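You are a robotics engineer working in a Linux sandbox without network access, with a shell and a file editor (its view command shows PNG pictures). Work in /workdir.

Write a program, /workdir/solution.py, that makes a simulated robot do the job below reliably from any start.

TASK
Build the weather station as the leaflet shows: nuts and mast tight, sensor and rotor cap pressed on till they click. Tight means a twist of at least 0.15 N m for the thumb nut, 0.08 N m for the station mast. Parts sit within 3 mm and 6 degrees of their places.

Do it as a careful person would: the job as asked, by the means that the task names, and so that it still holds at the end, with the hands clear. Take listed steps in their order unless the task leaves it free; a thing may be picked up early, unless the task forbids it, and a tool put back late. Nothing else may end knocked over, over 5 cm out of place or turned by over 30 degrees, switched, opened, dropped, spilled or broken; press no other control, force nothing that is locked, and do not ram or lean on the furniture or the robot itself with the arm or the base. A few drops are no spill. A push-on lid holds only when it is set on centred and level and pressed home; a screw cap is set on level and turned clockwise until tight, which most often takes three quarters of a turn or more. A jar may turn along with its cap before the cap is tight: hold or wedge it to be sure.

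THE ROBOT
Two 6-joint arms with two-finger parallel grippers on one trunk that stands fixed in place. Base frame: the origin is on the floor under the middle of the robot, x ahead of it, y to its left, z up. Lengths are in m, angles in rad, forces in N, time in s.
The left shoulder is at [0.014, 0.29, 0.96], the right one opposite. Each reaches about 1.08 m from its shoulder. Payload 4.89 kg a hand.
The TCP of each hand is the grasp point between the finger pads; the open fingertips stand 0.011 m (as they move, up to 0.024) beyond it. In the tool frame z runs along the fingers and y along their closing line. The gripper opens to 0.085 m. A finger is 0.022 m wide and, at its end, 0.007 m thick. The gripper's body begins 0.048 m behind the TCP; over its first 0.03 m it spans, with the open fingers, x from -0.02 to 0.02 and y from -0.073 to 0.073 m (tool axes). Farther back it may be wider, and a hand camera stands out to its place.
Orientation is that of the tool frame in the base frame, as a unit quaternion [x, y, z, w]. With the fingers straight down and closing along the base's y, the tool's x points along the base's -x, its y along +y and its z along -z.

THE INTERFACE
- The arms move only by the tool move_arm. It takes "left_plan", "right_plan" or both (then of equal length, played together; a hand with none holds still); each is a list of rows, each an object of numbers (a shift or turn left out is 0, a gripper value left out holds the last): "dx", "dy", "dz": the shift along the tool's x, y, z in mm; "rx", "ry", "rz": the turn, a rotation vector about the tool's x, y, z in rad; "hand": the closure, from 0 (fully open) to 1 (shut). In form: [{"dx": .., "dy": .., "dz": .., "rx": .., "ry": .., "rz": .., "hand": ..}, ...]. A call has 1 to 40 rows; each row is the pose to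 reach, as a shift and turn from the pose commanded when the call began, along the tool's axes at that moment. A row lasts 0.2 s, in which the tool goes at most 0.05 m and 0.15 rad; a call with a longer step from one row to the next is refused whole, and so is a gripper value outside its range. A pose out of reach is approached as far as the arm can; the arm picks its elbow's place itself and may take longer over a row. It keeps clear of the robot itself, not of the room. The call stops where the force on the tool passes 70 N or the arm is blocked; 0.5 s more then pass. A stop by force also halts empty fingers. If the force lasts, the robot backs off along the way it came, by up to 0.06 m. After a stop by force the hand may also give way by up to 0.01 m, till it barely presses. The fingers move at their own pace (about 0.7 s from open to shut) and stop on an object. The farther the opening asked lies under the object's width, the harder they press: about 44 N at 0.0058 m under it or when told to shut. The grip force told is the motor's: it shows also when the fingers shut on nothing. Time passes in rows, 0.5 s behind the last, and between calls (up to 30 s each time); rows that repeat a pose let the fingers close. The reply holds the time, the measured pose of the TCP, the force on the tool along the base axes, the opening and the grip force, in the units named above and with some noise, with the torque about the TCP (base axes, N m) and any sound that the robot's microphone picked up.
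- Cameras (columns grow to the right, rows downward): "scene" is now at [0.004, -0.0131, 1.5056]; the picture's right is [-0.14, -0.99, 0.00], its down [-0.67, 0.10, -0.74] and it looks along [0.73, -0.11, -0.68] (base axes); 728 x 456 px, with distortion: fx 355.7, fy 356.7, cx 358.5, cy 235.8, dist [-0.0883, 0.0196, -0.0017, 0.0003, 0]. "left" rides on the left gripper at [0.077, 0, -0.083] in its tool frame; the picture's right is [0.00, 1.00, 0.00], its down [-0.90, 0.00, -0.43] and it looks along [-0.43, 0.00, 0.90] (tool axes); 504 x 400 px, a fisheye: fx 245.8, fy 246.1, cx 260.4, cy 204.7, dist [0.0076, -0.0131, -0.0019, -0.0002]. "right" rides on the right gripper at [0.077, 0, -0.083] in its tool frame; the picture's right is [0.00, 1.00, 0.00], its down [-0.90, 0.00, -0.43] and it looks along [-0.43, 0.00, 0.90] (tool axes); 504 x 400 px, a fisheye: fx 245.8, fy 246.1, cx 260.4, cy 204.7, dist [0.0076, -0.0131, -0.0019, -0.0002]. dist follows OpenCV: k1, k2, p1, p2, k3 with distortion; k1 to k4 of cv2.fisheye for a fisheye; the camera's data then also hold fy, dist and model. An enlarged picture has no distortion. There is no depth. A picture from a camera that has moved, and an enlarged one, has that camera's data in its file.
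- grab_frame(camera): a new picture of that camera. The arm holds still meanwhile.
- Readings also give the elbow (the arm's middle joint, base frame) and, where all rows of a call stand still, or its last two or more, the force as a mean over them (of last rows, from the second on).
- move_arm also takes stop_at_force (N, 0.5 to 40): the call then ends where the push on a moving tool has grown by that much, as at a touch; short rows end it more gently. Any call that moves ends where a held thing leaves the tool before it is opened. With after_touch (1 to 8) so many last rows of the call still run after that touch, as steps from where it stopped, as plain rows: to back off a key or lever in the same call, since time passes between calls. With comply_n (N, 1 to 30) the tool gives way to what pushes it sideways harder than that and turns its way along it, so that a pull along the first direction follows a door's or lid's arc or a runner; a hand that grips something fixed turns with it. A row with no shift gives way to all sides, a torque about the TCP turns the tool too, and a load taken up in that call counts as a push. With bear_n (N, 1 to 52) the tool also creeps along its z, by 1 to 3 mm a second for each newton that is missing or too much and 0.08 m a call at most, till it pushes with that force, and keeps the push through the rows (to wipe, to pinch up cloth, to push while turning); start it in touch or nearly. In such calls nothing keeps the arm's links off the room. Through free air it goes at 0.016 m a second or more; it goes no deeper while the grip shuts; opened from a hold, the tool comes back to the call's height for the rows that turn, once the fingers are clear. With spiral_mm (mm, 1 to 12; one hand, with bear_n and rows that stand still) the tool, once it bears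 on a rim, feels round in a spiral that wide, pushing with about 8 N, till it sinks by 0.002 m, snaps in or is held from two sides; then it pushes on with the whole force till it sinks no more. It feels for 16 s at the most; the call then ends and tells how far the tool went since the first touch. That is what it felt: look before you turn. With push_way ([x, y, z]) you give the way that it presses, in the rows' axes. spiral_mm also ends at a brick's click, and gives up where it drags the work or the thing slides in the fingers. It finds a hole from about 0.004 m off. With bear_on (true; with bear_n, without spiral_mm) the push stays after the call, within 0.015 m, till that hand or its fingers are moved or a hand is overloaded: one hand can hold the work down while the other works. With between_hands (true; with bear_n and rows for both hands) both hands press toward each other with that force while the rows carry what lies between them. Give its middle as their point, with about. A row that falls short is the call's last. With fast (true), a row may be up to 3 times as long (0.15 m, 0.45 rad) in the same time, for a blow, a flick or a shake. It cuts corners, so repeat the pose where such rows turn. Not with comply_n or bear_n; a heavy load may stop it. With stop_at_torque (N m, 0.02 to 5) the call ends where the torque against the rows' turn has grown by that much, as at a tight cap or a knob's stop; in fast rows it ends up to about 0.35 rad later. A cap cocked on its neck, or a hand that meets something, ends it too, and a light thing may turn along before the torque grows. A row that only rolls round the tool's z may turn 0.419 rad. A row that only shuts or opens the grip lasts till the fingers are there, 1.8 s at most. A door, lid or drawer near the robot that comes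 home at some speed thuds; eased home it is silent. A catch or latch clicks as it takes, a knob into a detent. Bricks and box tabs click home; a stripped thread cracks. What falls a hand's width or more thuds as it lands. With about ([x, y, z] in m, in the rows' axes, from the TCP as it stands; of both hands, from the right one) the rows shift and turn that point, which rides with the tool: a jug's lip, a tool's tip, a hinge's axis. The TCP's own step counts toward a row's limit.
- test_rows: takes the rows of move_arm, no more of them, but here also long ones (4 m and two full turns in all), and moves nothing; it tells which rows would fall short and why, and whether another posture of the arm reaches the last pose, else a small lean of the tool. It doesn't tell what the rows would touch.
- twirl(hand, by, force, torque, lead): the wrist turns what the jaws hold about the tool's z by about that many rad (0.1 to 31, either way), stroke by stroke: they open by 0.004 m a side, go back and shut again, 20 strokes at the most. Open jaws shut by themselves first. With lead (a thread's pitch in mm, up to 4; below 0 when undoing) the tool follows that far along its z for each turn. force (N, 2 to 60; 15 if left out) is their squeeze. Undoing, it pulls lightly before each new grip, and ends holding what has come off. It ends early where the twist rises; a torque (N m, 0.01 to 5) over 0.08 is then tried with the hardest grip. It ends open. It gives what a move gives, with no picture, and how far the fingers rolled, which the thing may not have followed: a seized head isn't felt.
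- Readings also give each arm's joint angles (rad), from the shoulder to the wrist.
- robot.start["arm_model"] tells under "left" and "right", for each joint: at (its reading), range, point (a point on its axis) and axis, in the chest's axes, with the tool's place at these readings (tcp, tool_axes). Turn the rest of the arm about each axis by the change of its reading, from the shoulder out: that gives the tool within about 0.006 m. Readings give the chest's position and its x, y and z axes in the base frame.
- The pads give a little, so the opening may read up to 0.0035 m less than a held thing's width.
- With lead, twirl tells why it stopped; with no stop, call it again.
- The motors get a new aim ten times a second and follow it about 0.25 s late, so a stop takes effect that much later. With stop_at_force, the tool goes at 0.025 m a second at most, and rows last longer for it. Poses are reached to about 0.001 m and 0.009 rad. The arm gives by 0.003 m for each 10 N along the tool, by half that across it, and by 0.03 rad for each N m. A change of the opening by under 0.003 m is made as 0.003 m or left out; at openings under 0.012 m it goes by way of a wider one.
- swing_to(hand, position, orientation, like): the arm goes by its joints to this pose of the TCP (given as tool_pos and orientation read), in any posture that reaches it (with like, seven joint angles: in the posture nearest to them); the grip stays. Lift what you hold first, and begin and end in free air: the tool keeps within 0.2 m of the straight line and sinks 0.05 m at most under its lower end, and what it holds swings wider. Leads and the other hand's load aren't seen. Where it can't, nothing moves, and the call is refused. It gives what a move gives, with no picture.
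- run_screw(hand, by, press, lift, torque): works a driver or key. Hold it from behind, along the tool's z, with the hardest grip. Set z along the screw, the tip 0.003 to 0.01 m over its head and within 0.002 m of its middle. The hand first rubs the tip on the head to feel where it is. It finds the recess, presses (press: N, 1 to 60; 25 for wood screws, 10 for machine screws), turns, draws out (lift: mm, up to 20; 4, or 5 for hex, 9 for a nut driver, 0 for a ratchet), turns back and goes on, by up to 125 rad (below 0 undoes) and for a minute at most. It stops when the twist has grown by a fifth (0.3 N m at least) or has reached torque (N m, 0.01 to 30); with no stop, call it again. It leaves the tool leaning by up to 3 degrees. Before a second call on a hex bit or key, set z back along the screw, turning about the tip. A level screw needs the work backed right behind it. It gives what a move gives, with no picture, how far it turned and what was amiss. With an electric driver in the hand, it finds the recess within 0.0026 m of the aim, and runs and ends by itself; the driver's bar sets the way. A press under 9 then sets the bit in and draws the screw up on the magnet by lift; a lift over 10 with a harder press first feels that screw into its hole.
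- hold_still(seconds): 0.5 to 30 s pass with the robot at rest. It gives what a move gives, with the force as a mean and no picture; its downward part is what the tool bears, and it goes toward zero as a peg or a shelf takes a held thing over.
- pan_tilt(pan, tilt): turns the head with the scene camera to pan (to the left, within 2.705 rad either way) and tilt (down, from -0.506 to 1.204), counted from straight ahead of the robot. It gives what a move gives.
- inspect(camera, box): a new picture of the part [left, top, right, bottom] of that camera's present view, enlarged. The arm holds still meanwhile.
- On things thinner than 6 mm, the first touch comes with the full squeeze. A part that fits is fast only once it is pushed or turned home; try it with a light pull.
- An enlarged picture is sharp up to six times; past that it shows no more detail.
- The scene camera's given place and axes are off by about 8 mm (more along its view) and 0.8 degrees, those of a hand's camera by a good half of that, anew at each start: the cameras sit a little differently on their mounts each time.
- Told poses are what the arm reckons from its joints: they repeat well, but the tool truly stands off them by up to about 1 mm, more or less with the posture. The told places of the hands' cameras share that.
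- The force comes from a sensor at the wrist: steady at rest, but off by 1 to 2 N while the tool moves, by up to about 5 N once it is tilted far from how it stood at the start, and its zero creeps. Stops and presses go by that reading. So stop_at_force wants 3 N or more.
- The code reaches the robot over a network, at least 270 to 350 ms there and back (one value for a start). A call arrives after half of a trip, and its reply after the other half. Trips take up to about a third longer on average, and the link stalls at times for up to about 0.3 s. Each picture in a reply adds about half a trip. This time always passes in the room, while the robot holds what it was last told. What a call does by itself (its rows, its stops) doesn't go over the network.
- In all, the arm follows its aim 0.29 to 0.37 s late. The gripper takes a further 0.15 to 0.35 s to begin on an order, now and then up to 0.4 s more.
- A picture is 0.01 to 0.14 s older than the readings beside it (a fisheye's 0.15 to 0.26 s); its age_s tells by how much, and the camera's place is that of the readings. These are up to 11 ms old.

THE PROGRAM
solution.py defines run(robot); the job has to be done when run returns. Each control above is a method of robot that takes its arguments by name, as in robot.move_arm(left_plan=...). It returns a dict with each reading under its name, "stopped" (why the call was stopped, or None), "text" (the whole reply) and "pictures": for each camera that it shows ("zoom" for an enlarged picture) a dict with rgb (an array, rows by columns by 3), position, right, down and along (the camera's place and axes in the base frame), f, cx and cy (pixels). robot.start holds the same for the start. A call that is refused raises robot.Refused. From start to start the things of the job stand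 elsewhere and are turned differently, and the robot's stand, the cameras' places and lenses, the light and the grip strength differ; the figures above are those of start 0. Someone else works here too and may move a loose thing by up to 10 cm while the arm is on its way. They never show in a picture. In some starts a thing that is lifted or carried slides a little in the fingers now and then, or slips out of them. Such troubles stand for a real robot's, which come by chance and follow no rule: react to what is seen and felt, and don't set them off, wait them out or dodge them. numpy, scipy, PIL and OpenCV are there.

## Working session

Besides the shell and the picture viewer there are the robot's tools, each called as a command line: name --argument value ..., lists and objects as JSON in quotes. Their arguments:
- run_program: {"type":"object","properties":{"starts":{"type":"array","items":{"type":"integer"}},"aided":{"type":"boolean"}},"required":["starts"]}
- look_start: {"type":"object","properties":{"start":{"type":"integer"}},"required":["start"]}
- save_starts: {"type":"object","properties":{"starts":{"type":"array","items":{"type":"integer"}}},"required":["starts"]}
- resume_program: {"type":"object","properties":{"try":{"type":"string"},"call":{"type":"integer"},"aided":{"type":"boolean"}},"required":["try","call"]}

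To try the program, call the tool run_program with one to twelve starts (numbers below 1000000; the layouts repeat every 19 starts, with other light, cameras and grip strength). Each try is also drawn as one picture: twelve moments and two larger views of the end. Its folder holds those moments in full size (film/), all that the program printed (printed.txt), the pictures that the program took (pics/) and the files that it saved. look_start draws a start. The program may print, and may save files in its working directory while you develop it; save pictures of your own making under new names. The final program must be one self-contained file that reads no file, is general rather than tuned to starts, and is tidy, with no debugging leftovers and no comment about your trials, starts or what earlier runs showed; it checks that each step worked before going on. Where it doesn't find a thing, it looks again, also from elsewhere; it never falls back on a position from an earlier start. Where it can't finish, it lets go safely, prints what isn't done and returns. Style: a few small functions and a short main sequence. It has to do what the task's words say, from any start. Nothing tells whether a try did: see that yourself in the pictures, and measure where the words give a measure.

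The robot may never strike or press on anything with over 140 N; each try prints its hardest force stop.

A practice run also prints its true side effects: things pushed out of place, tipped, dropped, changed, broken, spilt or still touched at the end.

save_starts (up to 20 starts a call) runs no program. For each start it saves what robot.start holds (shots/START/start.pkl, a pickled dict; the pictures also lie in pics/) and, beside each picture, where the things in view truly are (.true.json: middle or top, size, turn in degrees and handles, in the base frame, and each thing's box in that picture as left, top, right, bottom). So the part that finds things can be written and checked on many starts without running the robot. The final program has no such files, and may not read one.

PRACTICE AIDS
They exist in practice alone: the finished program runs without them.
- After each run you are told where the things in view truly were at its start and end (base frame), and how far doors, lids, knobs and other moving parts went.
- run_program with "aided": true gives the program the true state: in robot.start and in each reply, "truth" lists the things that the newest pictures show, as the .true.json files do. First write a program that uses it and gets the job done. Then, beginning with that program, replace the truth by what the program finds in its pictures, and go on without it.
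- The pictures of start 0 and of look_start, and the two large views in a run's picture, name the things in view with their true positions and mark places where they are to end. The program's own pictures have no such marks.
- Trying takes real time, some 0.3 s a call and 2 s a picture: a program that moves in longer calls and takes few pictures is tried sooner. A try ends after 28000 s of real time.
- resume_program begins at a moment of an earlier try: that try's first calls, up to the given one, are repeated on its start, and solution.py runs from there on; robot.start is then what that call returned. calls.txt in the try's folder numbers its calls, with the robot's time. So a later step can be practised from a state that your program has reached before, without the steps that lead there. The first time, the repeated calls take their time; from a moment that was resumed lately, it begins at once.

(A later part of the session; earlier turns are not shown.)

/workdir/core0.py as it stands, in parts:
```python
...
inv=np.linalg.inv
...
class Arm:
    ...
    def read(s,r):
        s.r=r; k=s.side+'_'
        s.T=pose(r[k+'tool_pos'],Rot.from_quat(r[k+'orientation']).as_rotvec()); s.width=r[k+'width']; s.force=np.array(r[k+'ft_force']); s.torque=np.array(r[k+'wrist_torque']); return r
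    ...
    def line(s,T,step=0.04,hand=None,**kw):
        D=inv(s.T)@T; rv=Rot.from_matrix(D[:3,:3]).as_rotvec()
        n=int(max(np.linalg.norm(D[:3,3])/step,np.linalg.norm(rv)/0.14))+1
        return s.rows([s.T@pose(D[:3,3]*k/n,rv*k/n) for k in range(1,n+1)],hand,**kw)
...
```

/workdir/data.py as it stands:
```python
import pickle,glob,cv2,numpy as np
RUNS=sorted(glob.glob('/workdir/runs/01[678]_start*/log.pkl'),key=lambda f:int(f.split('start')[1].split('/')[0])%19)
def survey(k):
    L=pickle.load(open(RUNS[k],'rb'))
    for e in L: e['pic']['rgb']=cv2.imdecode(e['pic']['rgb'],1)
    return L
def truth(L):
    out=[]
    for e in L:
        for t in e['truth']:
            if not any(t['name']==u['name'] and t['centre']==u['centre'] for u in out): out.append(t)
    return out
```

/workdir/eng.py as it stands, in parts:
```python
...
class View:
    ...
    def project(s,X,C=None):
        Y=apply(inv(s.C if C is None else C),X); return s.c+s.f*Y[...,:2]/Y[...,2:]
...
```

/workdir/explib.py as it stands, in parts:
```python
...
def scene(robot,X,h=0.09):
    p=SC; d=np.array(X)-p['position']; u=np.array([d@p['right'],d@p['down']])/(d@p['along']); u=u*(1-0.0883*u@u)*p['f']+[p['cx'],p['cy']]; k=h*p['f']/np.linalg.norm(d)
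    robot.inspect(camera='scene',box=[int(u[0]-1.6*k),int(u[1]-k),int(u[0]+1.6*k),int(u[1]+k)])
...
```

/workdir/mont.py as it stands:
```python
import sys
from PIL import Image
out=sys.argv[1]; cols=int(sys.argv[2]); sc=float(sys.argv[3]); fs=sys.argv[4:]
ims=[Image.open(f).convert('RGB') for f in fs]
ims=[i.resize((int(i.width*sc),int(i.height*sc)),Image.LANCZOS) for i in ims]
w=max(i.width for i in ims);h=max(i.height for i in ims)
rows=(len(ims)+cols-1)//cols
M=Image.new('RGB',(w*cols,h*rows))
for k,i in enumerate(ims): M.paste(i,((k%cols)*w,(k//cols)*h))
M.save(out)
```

View /workdir/tmp/a.png

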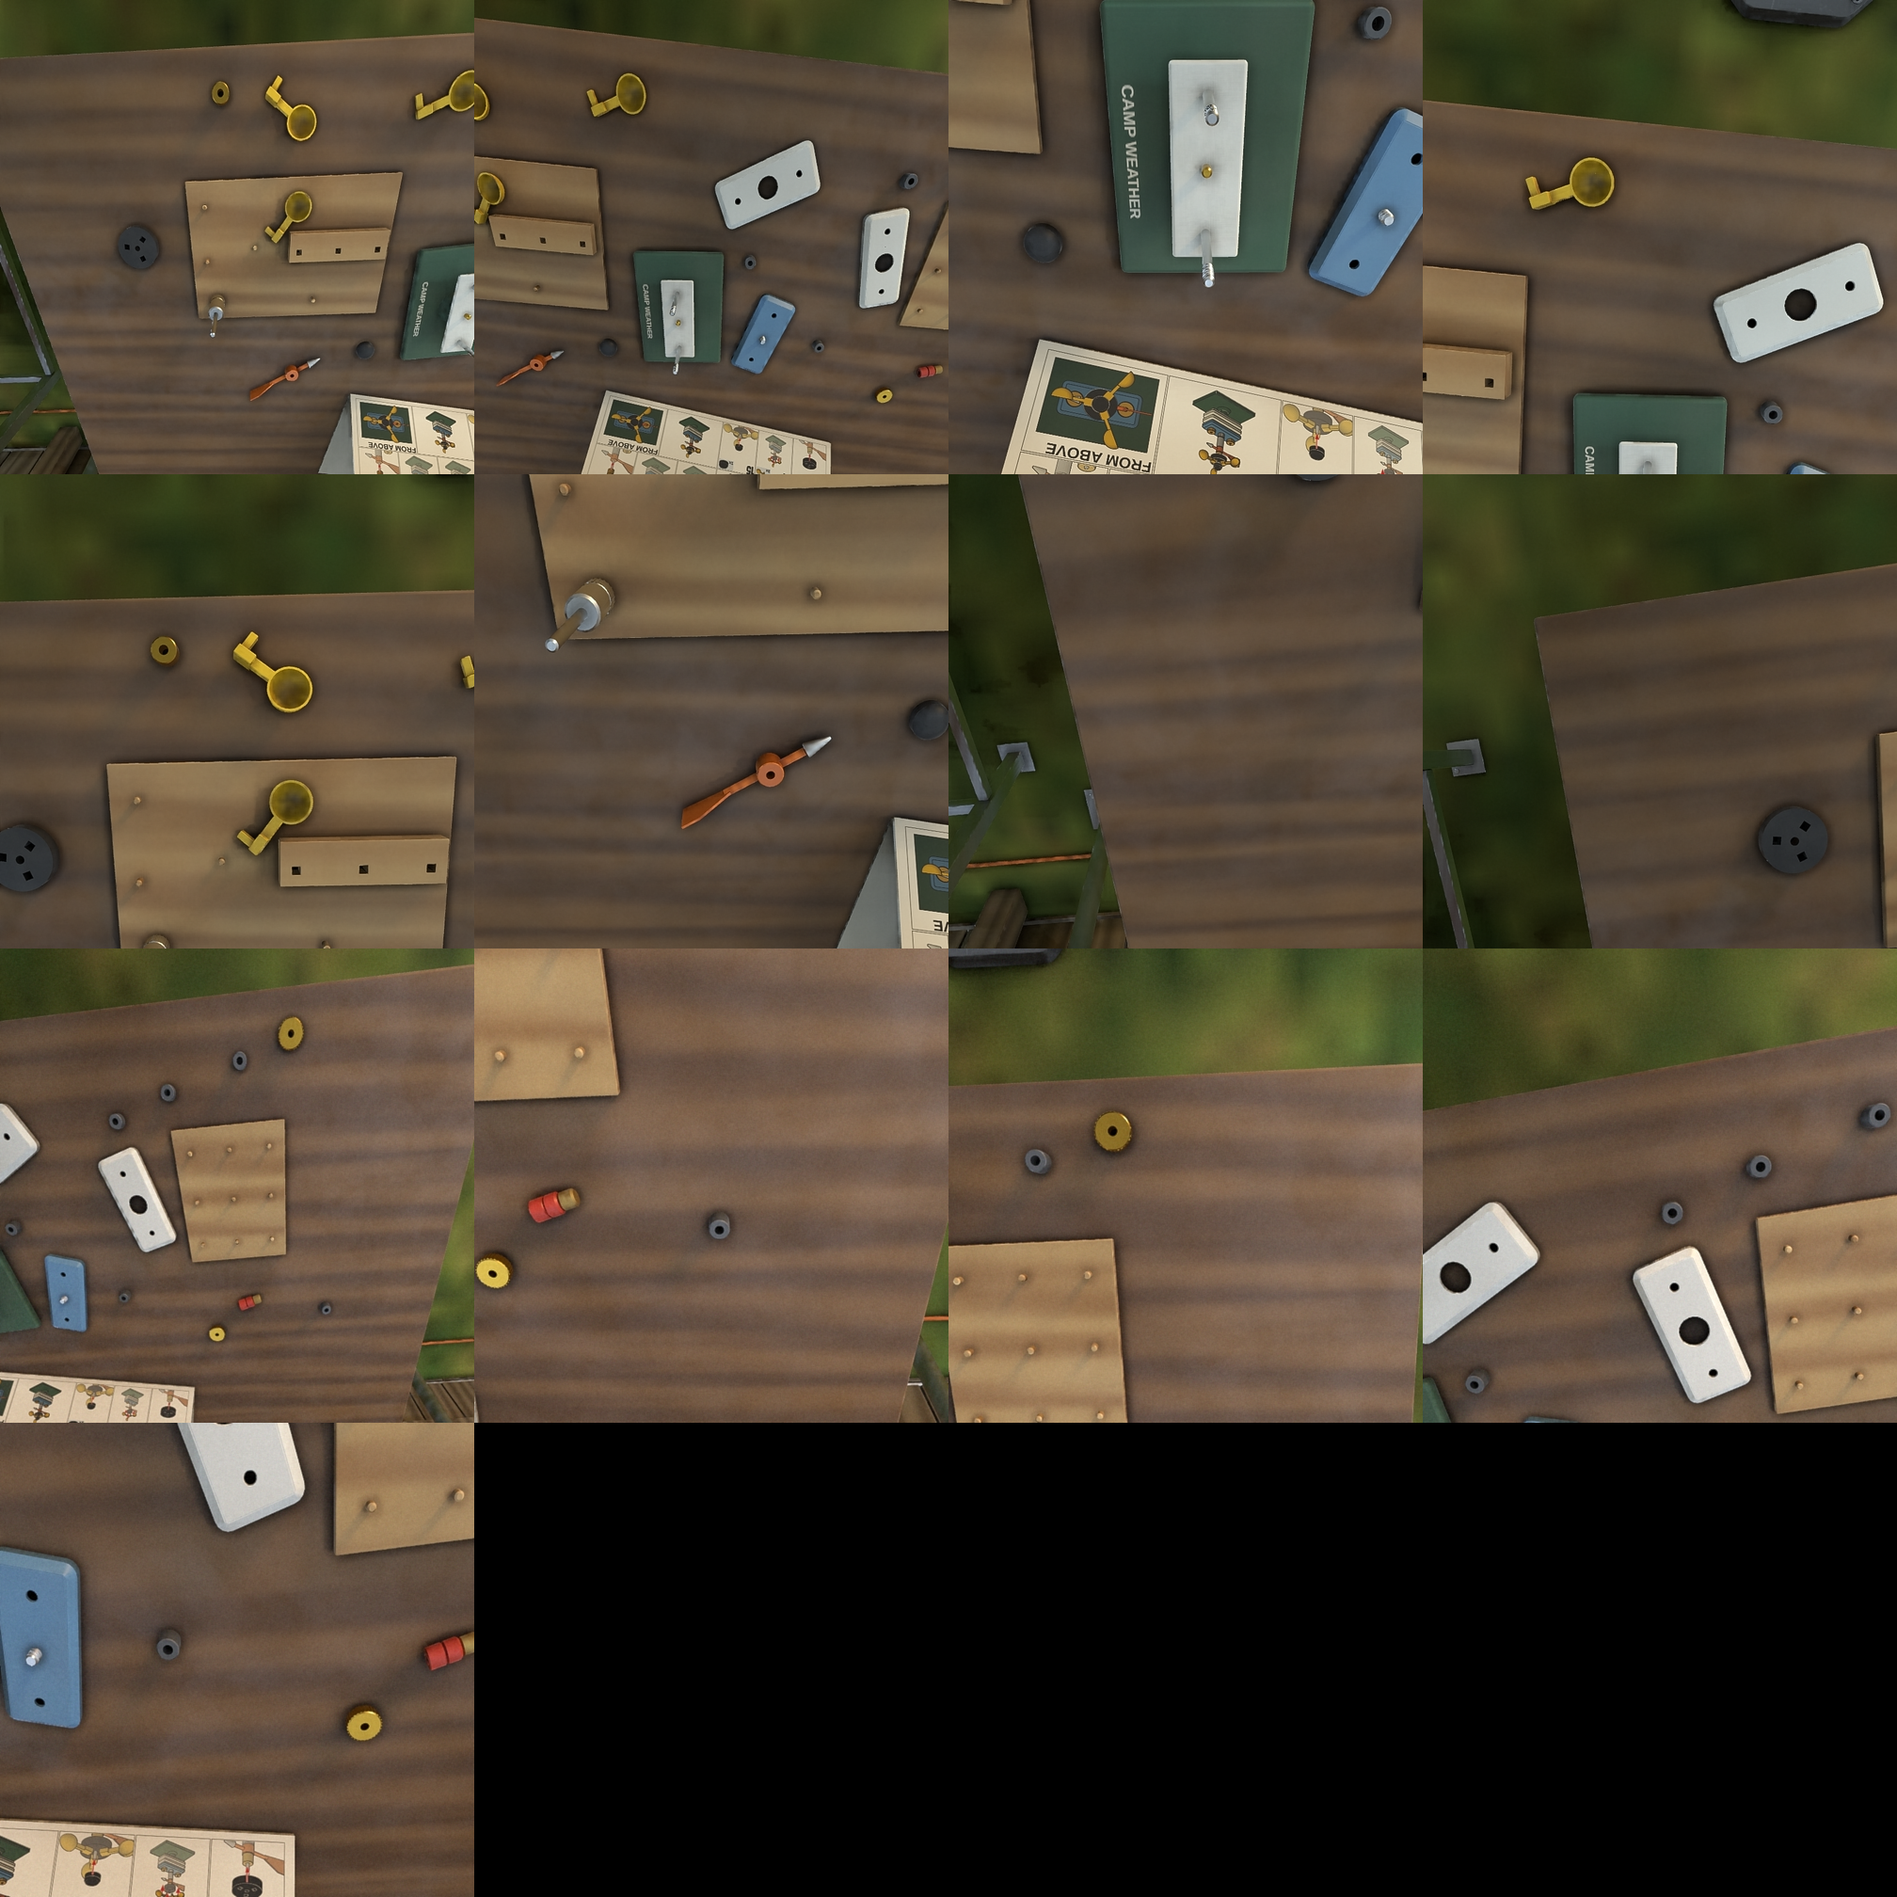

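```bash
cd /workdir && cat > orth2.py <<'EOF'
from data import *
from eng import View
def ortho(L,z=.748,s=1000,x0=.52,x1=1.30,y0=-.9,y1=.6,names=('wide','tile')):
    X,Y=np.meshgrid(np.arange(x1,x0,-1/s),np.arange(y1,y0,-1/s),indexing='ij'); P=np.dstack([X,Y,X*0+z])
    out=np.zeros(X.shape+(3,),np.uint8); best=np.full(X.shape,1e9)
    for e in L:
        if e['name'] not in names: continue
        V=View(e['pic']); uv=V.project(P).astype(np.float32); ok=(abs(uv-251.5)<250).all(-1)
        d=np.linalg.norm(P-V.C[:3,3],axis=-1)/V.f; k=ok&(d<best); best[k]=d[k]
        out[k]=cv2.remap(V.rgb,uv[...,0],uv[...,1],cv2.INTER_LINEAR)[k]
    return out
if __name__=='__main__':
    ims=[ortho(survey(k),s=640,names=('wide',)) for k in (1,2,4,7,10,13,15,16)]
    cv2.imwrite('tmp/a.png',np.vstack([np.hstack(ims[k:k+2]) for k in range(0,8,2)])[:,:,::-1])
EOF
python orth2.py
```

```text
(no output)
```

View /workdir/tmp/a.png

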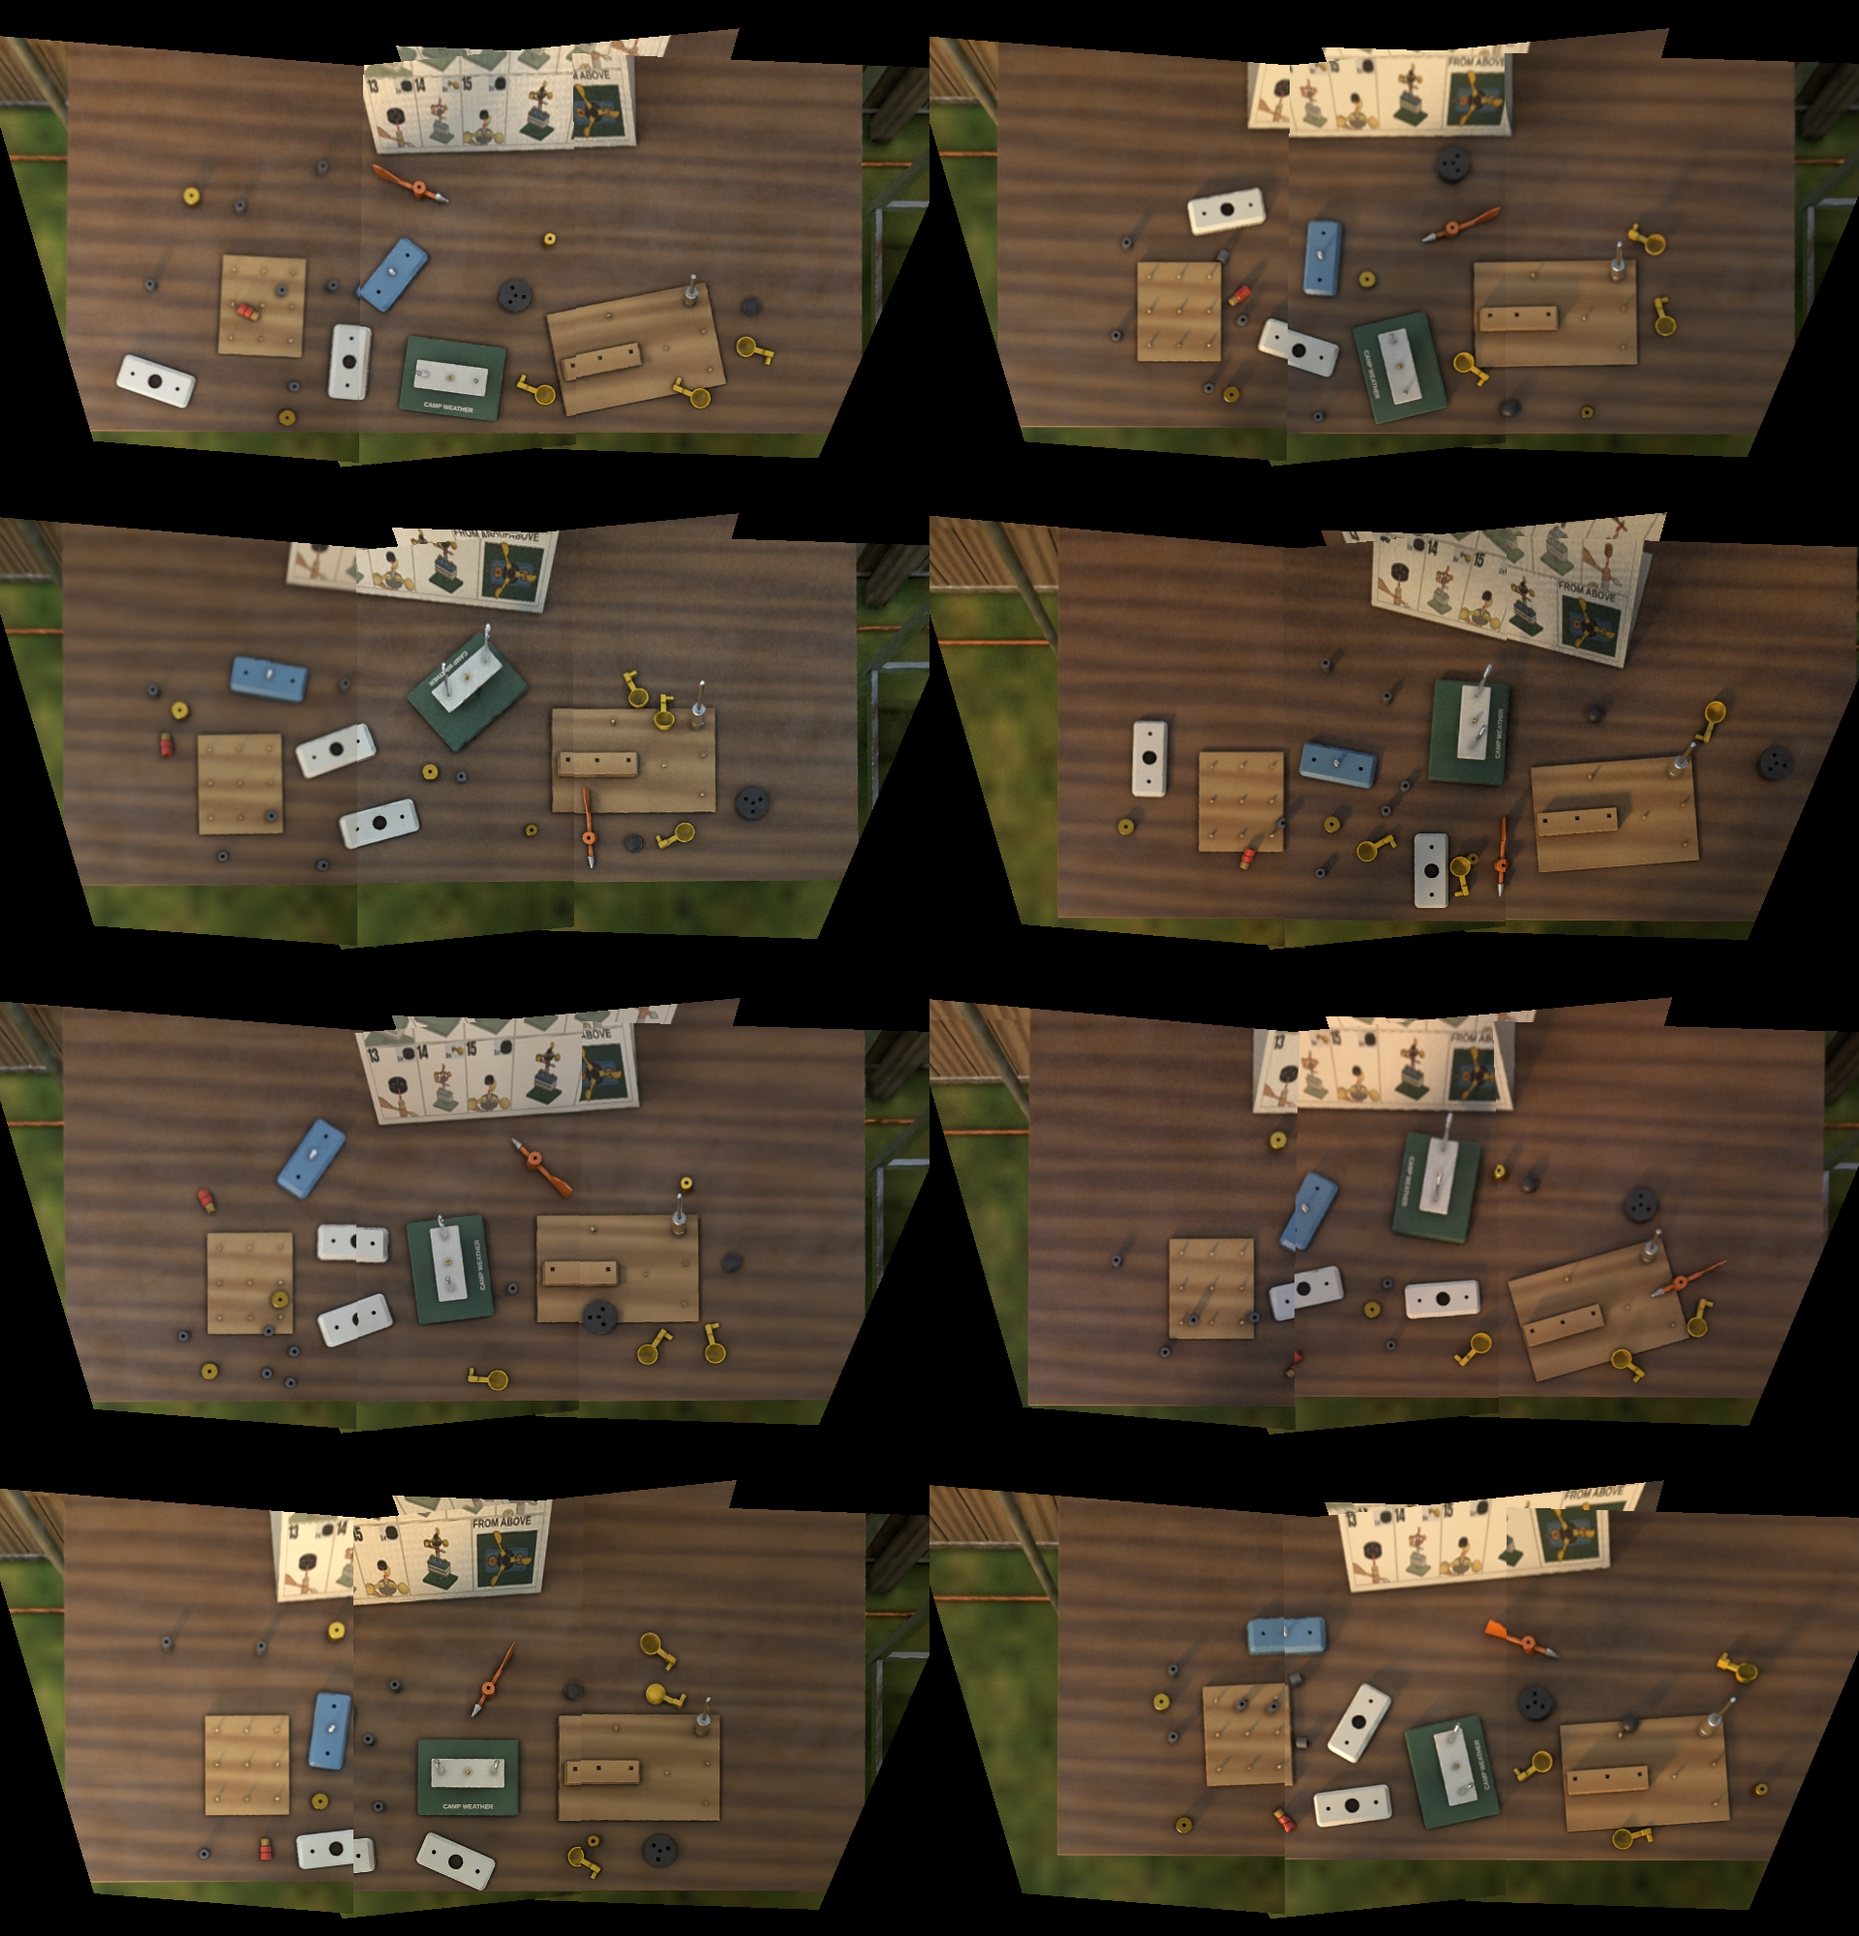

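```bash
mkdir -p /workdir/src && cd /workdir && cat > src/a_geometry.py <<'EOF'
"""Builds the weather station with two arms, guided by the hand cameras and by touch.

Lengths are in mm, angles in rad; a pose is a 4x4 matrix. Every thing is a model of convex
solids, which serves to find it in pictures and to keep the hands clear of it.
"""
import itertools

import cv2
import numpy as np
from numpy import pi
from numpy.linalg import inv, norm
from scipy.spatial import ConvexHull
from scipy.spatial.transform import Rotation

# ---------------------------------------------------------------- geometry

UP = np.array([0., 0., 1.])
TABLE = 740.


def unit(v):
    return v / (norm(v, axis=-1, keepdims=True) + 1e-12)


def pose(shift=(0, 0, 0), turn=(0, 0, 0)):
    """A pose, or an array of poses, from shifts and rotation vectors."""
    shift, turn = np.broadcast_arrays(np.asarray(shift, float), np.asarray(turn, float))
    T = np.zeros(shift.shape[:-1] + (4, 4))
    R = Rotation.from_rotvec(turn.reshape(-1, 3).copy()).as_matrix()
    T[..., :3, :3], T[..., :3, 3], T[..., 3, 3] = R.reshape(shift.shape + (3,)), shift, 1
    return T


def spin(angle):
    return pose(turn=np.multiply.outer(angle, UP))


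def lifted(T, height):
    return pose(np.multiply.outer(height, UP)) @ T


def turn_of(T):
    return Rotation.from_matrix(T[..., :3, :3].copy()).as_rotvec()


def carried(T, points):
    return points @ np.swapaxes(T[..., :3, :3], -1, -2) + T[..., None, :3, 3]


def point(T, p):
    return T[..., :3, :3] @ np.asarray(p, float) + T[..., :3, 3]


def down(place=(0, 0, 0), yaw=0., tilt=0.):
    """The tool pointing down; a tilt about the closing line leans it to its camera's side."""
    return pose(place) @ spin(yaw) @ pose(turn=np.multiply.outer(pi - tilt, (0, 1, 0)))


def between(A, B, step=40., angle=0.13):
    """Poses on the straight way from A to B, without A."""
    D = inv(A) @ B
    shift, turn = D[:3, 3], turn_of(D)
    count = int(max(norm(shift) / step, norm(turn) / angle)) + 1
    share = np.arange(1, count + 1)[:, None] / count
    return A @ pose(shift * share, turn * share)
EOF
cat > src/b_shapes.py <<'EOF'


# ---------------------------------------------------------------- the things' models

def ring(r, z, x=0., y=0., n=24):
    a = (np.arange(n) + .5) * 2 * pi / n
    return np.c_[x + r * np.cos(a), y + r * np.sin(a), np.full(n, z)]


def lathe(*profile, **place):
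    return np.vstack([ring(r, z, **place) for r, z in profile])


def rod(r, bottom, top, x=0., y=0.):
    return lathe((r, bottom), (r, top), x=x, y=y, n=12)


def dome(r, height, z):
    return [(r * np.cos(a), z + height * np.sin(a)) for a in np.linspace(0, 1.4, 6)]


def box(xs, ys, zs):
    return np.array(list(itertools.product(xs, ys, zs)), float)


def slab(length, width, r, z):
    corners = ring(r, z, n=16)
    return corners + np.sign(corners) * [length / 2 - r, width / 2 - r, 0]


def bore(r, bottom, top, **place):
    """Both rims of a hole that goes through."""
    return [ring(r, top, n=16, **place), ring(r, bottom, n=16, **place)[::-1]]


class Shape:
    """Convex solids, each with its colour, and lines on their faces such as the rims of holes."""

    def __init__(self, solids, lines=(), step=1.5):
        self.colours, self.solids = zip(*solids)
        self.corners = np.vstack(self.solids)
        self.middle = (self.corners.min(0) + self.corners.max(0)) / 2
        self.radius = norm(self.corners - self.middle, axis=1).max()
        self.planes, edges = [], []
        for V in self.solids:
            hull = ConvexHull(V)
            N = hull.equations[:, :3]
            self.planes.append(np.unique(hull.equations.round(4), axis=0))
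            edges += [(V[face[j - 1]], V[face[j - 2]], N[f], N[g])
                      for f, face in enumerate(hull.simplices)
                      for j, g in enumerate(hull.neighbors[f]) if g > f and N[f] @ N[g] < .9999]
        for L in lines:
            normal = unit(np.cross(L[1] - L[0], L[2] - L[1]))
            edges += [(a, b, normal, 0 * normal) for a, b in zip(L, np.roll(L, 1, 0))]
        A, B, N1, N2 = map(np.array, zip(*edges))
        length = norm(B - A, axis=1)
        count = np.ceil(length / step).astype(int)
        i = np.repeat(np.arange(len(count)), count)
        share = np.concatenate([(np.arange(n) + .5) / n for n in count])
        self.points = A[i] + (B - A)[i] * share[:, None]
        self.spans, self.faces = ((B - A) / count[:, None])[i], (N1[i], N2[i])
        self.sharp = (N1 * N2).sum(1)[i] < .87

    def entry(self, eye, points):
        """At what share of the way from the eye to each point a solid is met; inf for none."""
        first = np.full(len(points), np.inf)
        for Q in self.planes:
            start = Q[:, :3] @ eye + Q[:, 3] + .05
            rate = (points - eye) @ Q[:, :3].T + 1e-9
            enter = np.where(rate < 0, -start / rate, 0).max(1)
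            leave = np.where(rate > 0, -start / rate, np.inf).min(1)
            first = np.where(enter < leave, np.minimum(first, enter), first)
        return first

    def outline(self, eye):
        """Which of the edge points show from the eye."""
        one, two = (((eye - self.points) * N).sum(1) > 0 for N in self.faces)
        i = np.flatnonzero((one != two) | (one & self.sharp))
        return i[self.entry(eye, self.points[i]) > 1]


def tube(colour, r, height, hole):
    profile = (r - .7, 0), (r, .7), (r, height - .7), (r - .7, height)
    return Shape([(colour, lathe(*profile))], bore(hole, 0, height))


def plate(colour, solids=(), lines=()):
    shell = np.vstack([slab(119.3, 53.9, 9, 0), slab(119.3, 53.9, 9, 8.5), slab(108, 43, 3, 14)])
    holes = [ring(3.2, 14, x, n=16) for x in (-ROD_X, ROD_X)]
    return Shape([(colour, shell), *solids], [*holes, *lines], 2.5)


def cup_shape():
    """The origin is on the peg under the block; x runs to the bowl, which opens toward y."""
    def bowl(P):
        return P[:, [1, 2, 0]] * [1, -1, 1] + [43, 1.7, 4]
    solids = [box((-2.8, 2.8), (-2.8, 2.8), (-13, 0)), box((-4, 11), (-5.5, 5.5), (0, 8)),
              box((11, 27.7), (-1.6, 1.6), (0, 8)), bowl(lathe(*dome(16, 16, 0)))]
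    return Shape([('yellow', V) for V in solids], [bowl(ring(14.2, 0))])


def vane_shape():
    def level(P):
        return P[:, [2, 0, 1]] + [0, 0, 9]
    fin = np.array([(x, y, z) for y in (-1.1, 1.1) for x, z in
                    ((-32.6, 7), (-32.6, 11), (-61, 28), (-77.5, 28), (-77.5, 1.7), (-61, 1.7))])
    return Shape([('orange', fin), ('orange', level(rod(3.2, -36, 30))),
                  ('orange', lathe((9.9, 0), (9.9, 17.5))),
                  ('steel', level(lathe((5.4, 30), (1, 49.5), n=12)))], bore(3, 0, 17.5))


ROD_X, SOCKET_X = 37.6, 13.4
THIRDS = spin(np.arange(3) * 2 * pi / 3)
SHAPES = dict(
    foot=Shape([('green', box((-80, 80), (-60, 60), (0, 14))), ('green', rod(15, 14, 47)),
                ('white', box((-54, 54), (-21.15, 21.15), (47, 50))), ('steel', rod(2.7, 50, 58)),
                *[('steel', rod(2.8, 50, 125, x)) for x in (-ROD_X, ROD_X)]], step=3),
    sensor=Shape([('red', lathe((7, 0), (8, 1), (8, 11), (7, 12))),
                  ('red', lathe((7, 12), (8, 13), (8, 21.5), (6.5, 23))),
                  ('yellow', lathe((6.45, 23), (6.45, 33), (5.4, 34)))], [ring(3.2, 0)[::-1]]),
    spacer=tube('grey', 7.5, 16, 3.35),
    louvre=plate('white', lines=[ring(11.5, 14)]),
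    roof=plate('blue', solids=[('steel', rod(3.1, 14, 26))]),
    nut=Shape([('yellow', rod(7, 0, 4)), ('yellow', lathe((13, 4), (13, 13.2), (12.2, 14)))],
              bore(3.4, 0, 14)),
    mast=Shape([('steel', lathe((10, 0), (10, 51.5))), ('steel', rod(2.7, 51.5, 121))], step=2),
    vane=vane_shape(),
    collar=tube('yellow', 8.9, 18, 3.25),
    hub=Shape([('grey', lathe((24.8, 0), (24.8, 15.6), n=48))],
              [*bore(3.2, 0, 15.6), *carried(THIRDS, ring(4.3, 15.6, SOCKET_X, n=4))]),
    cup=cup_shape(),
    cap=Shape([('grey', lathe((12.8, 0), *dome(12.8, 9, 9)))], [ring(3.2, 0)[::-1]]),
    peg_board=Shape([('wood', box((-80, 80), (-68, 68), (0, 8))),
                     *[('wood', rod(2.6, 8, 22, x, y)) for x in (-54, 0, 54) for y in (-48, 0, 48)]],
                    step=3),
    rotor_board=Shape([('wood', box((-85, 85), (-130, 130), (0, 8))),
                       ('wood', box((-18, 10), (2, 122), (8, 24)))], step=3),
    leaflet=Shape([('white', np.array([(x, y, z) for y in (-210, 210)
                                       for x, z in ((-100, 0), (100, 0), (0, 300))]))], step=8),
)
EOF
python mont.py tmp/a.png 2 1.3 $(ls runs/004_start4/pics/*zoom.png | head -1) shots/4/pics/000_scene.png shots/7/pics/000_scene.png shots/13/pics/000_scene.png 2>&1 || ls shots/4 shots/4/pics
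```

```text
(no output)
```

View /workdir/tmp/a.png

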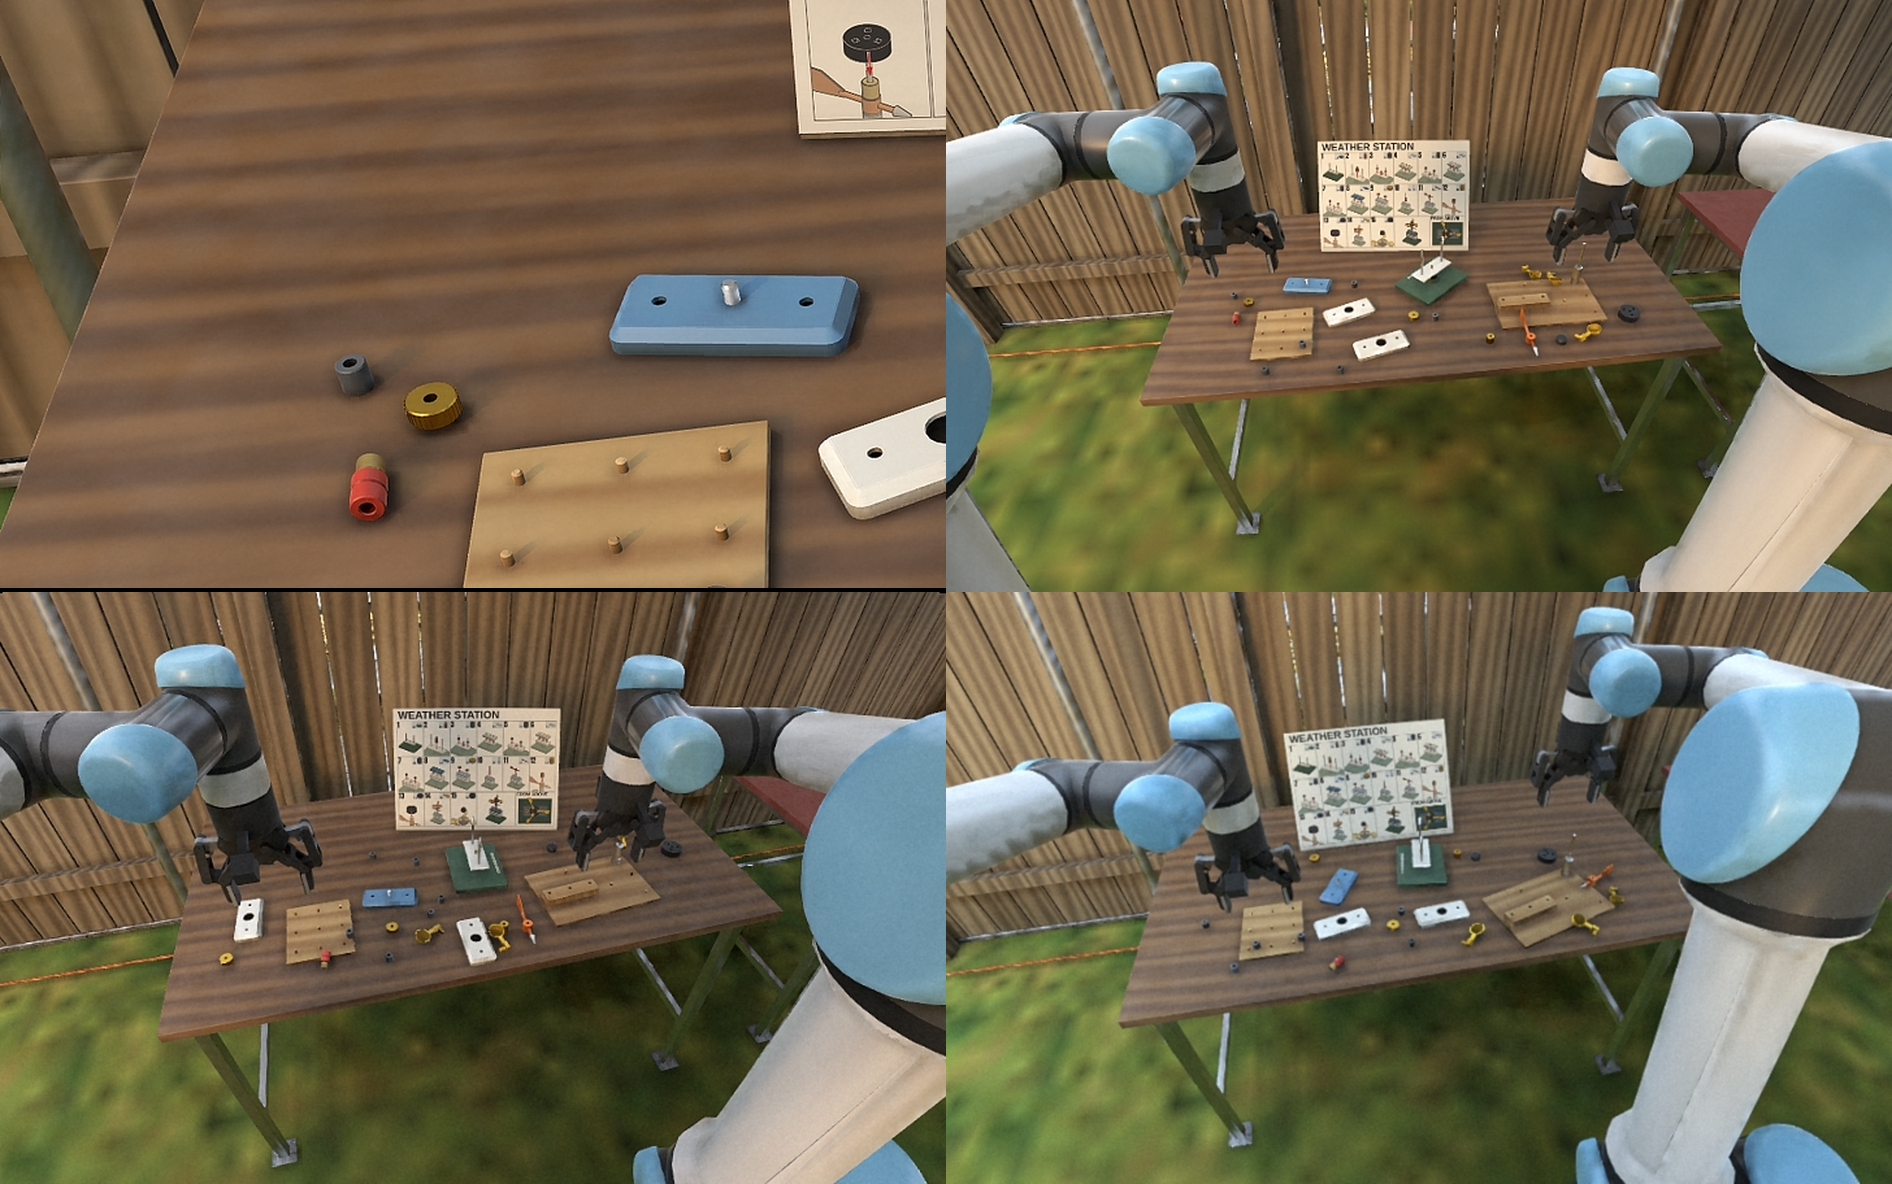

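```bash
cd /workdir && cat > src/c_vision.py <<'EOF'


# ---------------------------------------------------------------- seeing

# Logarithms of red/green, blue/green and green, each against the table top's colour.
COLOURS = dict(
    table=[(0, 0, 0), (-.07, .07, -.35), (.07, -.08, .05), (-.06, .08, .05)],
    wood=[(0, -.15, .5), (-.03, -.22, .3)], grass=[(-.3, -.55, 0), (-.3, -.3, -.6)],
    green=[(-.47, .05, 0)], blue=[(-.52, .43, .4)], white=[(-.21, .19, .86), (-.1, .03, .9)],
    grey=[(-.25, .28, 0), (-.22, .26, -.4)], yellow=[(.05, -1.1, .5), (.03, -.6, .1)],
    orange=[(.42, -.35, .25)], red=[(.67, .06, -.1)])


class Thing:
    def __init__(self, kind, T):
        self.kind, self.shape, self.T = kind, SHAPES[kind], T

    @property
    def middle(self):
        return point(self.T, self.shape.middle)

    def entry(self, eye, points):
        back = inv(self.T)
        return self.shape.entry(point(back, eye), carried(back, points))


class Camera:
    """What is learnt of a hand's camera: how it truly sits, and how it renders the table."""

    def __init__(self):
        self.error, self.table = np.eye(4), None


class View:
    def __init__(self, picture, camera, fingers=()):
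        self.camera, self.fingers, self.told = camera, list(fingers), np.eye(4)
        self.told[:3] = np.array([picture[k] for k in ('right', 'down', 'along', 'position')]).T
        self.told[:3, 3] *= 1000
        self.f, self.centre = picture['f'], np.array([picture['cx'], picture['cy']])
        self.rgb = cv2.GaussianBlur(picture['rgb'].astype(np.float32), (0, 0), 1)
        self.size, self.soft = np.array(self.rgb.shape[1::-1]), np.sqrt(self.rgb + 8)
        if camera.table is None:
            camera.table = np.median(self.rgb[100:-100, 100:-100], (0, 1))

    @property
    def C(self):
        return self.told @ self.camera.error

    @property
    def eye(self):
        return self.C[:3, 3]

    def project(self, points):
        C = self.C
        local = (points - C[:3, 3]) @ C[:3, :3]
        return self.centre + self.f * local[..., :2] / np.maximum(local[..., 2:], 5)

    def ray(self, pixel):
        return unit(self.C[:3, :3] @ np.r_[(pixel - self.centre) / self.f, 1])

    def scale(self, place):
        """Pixels to the mm there."""
        return self.f / norm(place - self.eye)

    def holds(self, pixels, border=4):
        return ((pixels >= border) & (pixels < self.size - border)).all(-1)

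    def colours(self):
        """For each colour a picture: 1 where it surely is, -1 where it surely is not."""
        log = np.log((self.rgb + 4) / (self.camera.table + 4)).transpose(2, 0, 1)
        a, b, light = log[0] - log[1], log[2] - log[1], log[1]
        far = np.sqrt([np.min([(a - A) ** 2 + (b - B) ** 2 + .06 * (light - L) ** 2
                               for A, B, L in samples], 0) for samples in COLOURS.values()])
        best, second = np.partition(far, 1, axis=0)[:2]
        lead = np.clip((np.where(far == best, second, best) - far) / .08, -1, 1)
        found = dict(zip(COLOURS, lead))
        found['steel'] = np.maximum(found['white'], -.1)
        return found

    def paint(self, thing, corner=(0, 0), size=None):
        """A picture of the thing: its solids' numbers, counted from 1."""
        labels = np.zeros((self.size if size is None else size)[::-1], np.uint8)
        solids = [carried(thing.T, V) for V in thing.shape.solids]
        for k in np.argsort([V[:, 2].max() for V in solids]):
            hull = cv2.convexHull(np.int32((self.project(solids[k]) - corner) * 8))
            cv2.fillConvexPoly(labels, hull, int(k) + 1, shift=3)
        return labels

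    def edges(self, thing, others):
        """The thing's edge points that show, with the piece of edge that each stands for."""
        eye = self.eye
        i = thing.shape.outline(point(inv(thing.T), eye))
        i = i[self.holds(self.project(carried(thing.T, thing.shape.points[i])))]
        way = unit(thing.middle - eye)
        for other in self.fingers + [o for o in others if o is not thing]:
            if norm(np.cross(other.middle - eye, way)) < other.shape.radius + thing.shape.radius:
                i = i[other.entry(eye, carried(thing.T, thing.shape.points[i])) > .995]
        return thing.shape.points[i], thing.shape.spans[i]


def traced(view, T, points, spans):
    """Edge points in the picture: their pixels, the edge's direction there and its length."""
    pixels = view.project(carried(T, points))
    along = view.project(carried(T, points + spans)) - pixels
    return pixels, unit(along), norm(along, axis=-1)


def nearest_edges(view, pixels, along, reach):
    """Across each model edge: how far off the picture's edge lies, and how clear it is."""
    across = along[:, ::-1] * [1, -1]
    steps = np.arange(-reach - 2, reach + 3.)
    profile = 0
    for side in (-1.2, 0, 1.2):
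        at = np.float32((pixels + side * along)[:, None] + across[:, None] * steps[:, None])
        profile += cv2.remap(view.soft, at, None, cv2.INTER_LINEAR, borderMode=cv2.BORDER_REPLICATE)
    slope = norm(profile[:, 2:] - profile[:, :-2], axis=2) / 3
    before, mid, after = slope[:, :-2], slope[:, 1:-1], slope[:, 2:]
    merit = np.sqrt(np.minimum(mid, 1)) * np.exp(-(steps[2:-2] / reach) ** 2)
    merit *= (mid >= before) & (mid >= after) & (mid > .12)
    best = np.arange(len(mid)), merit.argmax(1)
    a, b, c = before[best], mid[best], after[best]
    offset = steps[2:-2][best[1]] + np.clip(.5 * (a - c) / (a - 2 * b + c - 1e-9), -.5, .5)
    return offset, np.clip(b / .5, 0, 1) * (merit[best] > 0)


def edge_terms(view, thing, edges, reach):
    """For least squares: each point's miss, its weight, and how a world twist would move it."""
    pixels, along, length = traced(view, thing.T, *edges)
    miss, clear = nearest_edges(view, pixels, along, reach)
    C, X = view.C, carried(thing.T, edges[0])
    across, depth = along[:, ::-1] * [1, -1], (X - C[:3, 3]) @ C[:3, 2]
    pull = np.c_[across * view.f, -(across * (pixels - view.centre)).sum(1)] @ C[:3, :3].T
    weight = clear * length / (1 + (miss * 3 / reach) ** 2)
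    return miss, weight * 60 / (length.sum() + 100), X, pull / depth[:, None]


def twist_rows(frame, X, pull):
    return np.c_[pull @ frame[:3, :3], np.cross(X - frame[:3, 3], pull) @ frame[:3, :3]]


def twisted(frame, twist):
    return frame @ pose(twist[..., :3], twist[..., 3:]) @ inv(frame)


def agreement(thing, views, others):
    """The share of the thing's edges that the pictures bear out."""
    found, total = 0, 1e-6
    for view in views:
        pixels, along, length = traced(view, thing.T, *view.edges(thing, others))
        if len(pixels):
            miss, clear = nearest_edges(view, pixels, along, 3)
            slack = 1 + .15 * view.scale(thing.middle)
            found += length @ (clear * np.exp(-(miss / slack) ** 2))
            total += length.sum()
    return found / total


def fit(thing, views, others, spread, frame=None, reaches=(5, 4, 3, 3), start=np.zeros(6),
        camera=None):
    """Moves the thing onto the pictures' edges, by a twist of about that spread in the frame.

    With a camera, its place on the hand is corrected too. Gives the twist.
    """
    frame = pose(thing.middle) if frame is None else frame
    spread = np.r_[spread, np.array([3, 3, 3, .01, .01, .01]) * (1 if camera else 1e-6)]
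    T, twist = thing.T, np.r_[start, np.zeros(6)]
    thing.T = twisted(frame, twist[:6]) @ T
    for k, reach in enumerate(reaches):
        if k % 2 == 0:
            shown = [(view, view.edges(thing, others)) for view in views]
        H, g = np.diag(spread ** -2), -twist / spread ** 2
        for view, edges in shown:
            if len(edges[0]):
                miss, weight, X, pull = edge_terms(view, thing, edges, reach)
                J = np.c_[twist_rows(frame, X, pull), -twist_rows(view.C, X, pull)]
                H, g = H + J.T @ (weight[:, None] * J), g + J.T @ (weight * miss)
        step = np.linalg.solve(H, g)
        twist = twist + step
        thing.T = twisted(frame, twist[:6]) @ T
        if camera:
            camera.error = camera.error @ pose(step[6:9], step[9:])
    return twist[:6]
EOF
cat > lib.py <<'EOF'
import glob as _g
for _f in sorted(_g.glob('/workdir/src/[a-z]_*.py')): exec(compile(open(_f).read(),_f,'exec'))
def draw(view,things,others=None,sc=1,im=None,col=(0,255,0)):
    im=cv2.resize(np.uint8(view.rgb),None,fx=sc,fy=sc) if im is None else im
    for t in things:
        P,S=view.edges(t,things if others is None else others)
        for a,b in zip((view.project(carried(t.T,P-S*.3))+.5)*sc-.5,(view.project(carried(t.T,P+S*.3))+.5)*sc-.5):
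            cv2.line(im,tuple(np.round(a*16).astype(int)),tuple(np.round(b*16).astype(int)),col,1,cv2.LINE_AA,4)
    return im
def sheet(ims,f='/workdir/tmp/a.png',cols=4):
    ims=list(ims)+[ims[0]*0]*(-len(ims)%cols); cv2.imwrite(f,np.vstack([np.hstack(ims[k:k+cols]) for k in range(0,len(ims),cols)])[:,:,::-1])
PAL=dict(table=(70,50,40),wood=(200,150,90),grass=(60,110,20),green=(0,170,120),blue=(60,120,255),white=(255,255,255),grey=(170,0,200),yellow=(255,230,0),orange=(255,120,0),red=(255,0,0))
def classes(view):
    ev=view.colours(); return np.uint8(sum(np.maximum(ev[k],0)[...,None]*np.array(c) for k,c in PAL.items()))
EOF
cat > t1.py <<'EOF'
from lib import *
from data import survey
import time,sys
ims=[]
for k in range(19):
    L=survey(k); cams=dict(left=Camera(),right=Camera()); V=[View(e['pic'],cams[e['side']]) for e in L]
    t=time.time(); ims+=[classes(V[1 if k%2 else 12 if L[12]['name']=='wide' else 0])[::1,::1]]; 
print(time.time()-t)
sheet([cv2.resize(i,None,fx=.78,fy=.78,interpolation=cv2.INTER_AREA) for i in ims],cols=5)
EOF
python t1.py
```

```text
0.057535409927368164
```

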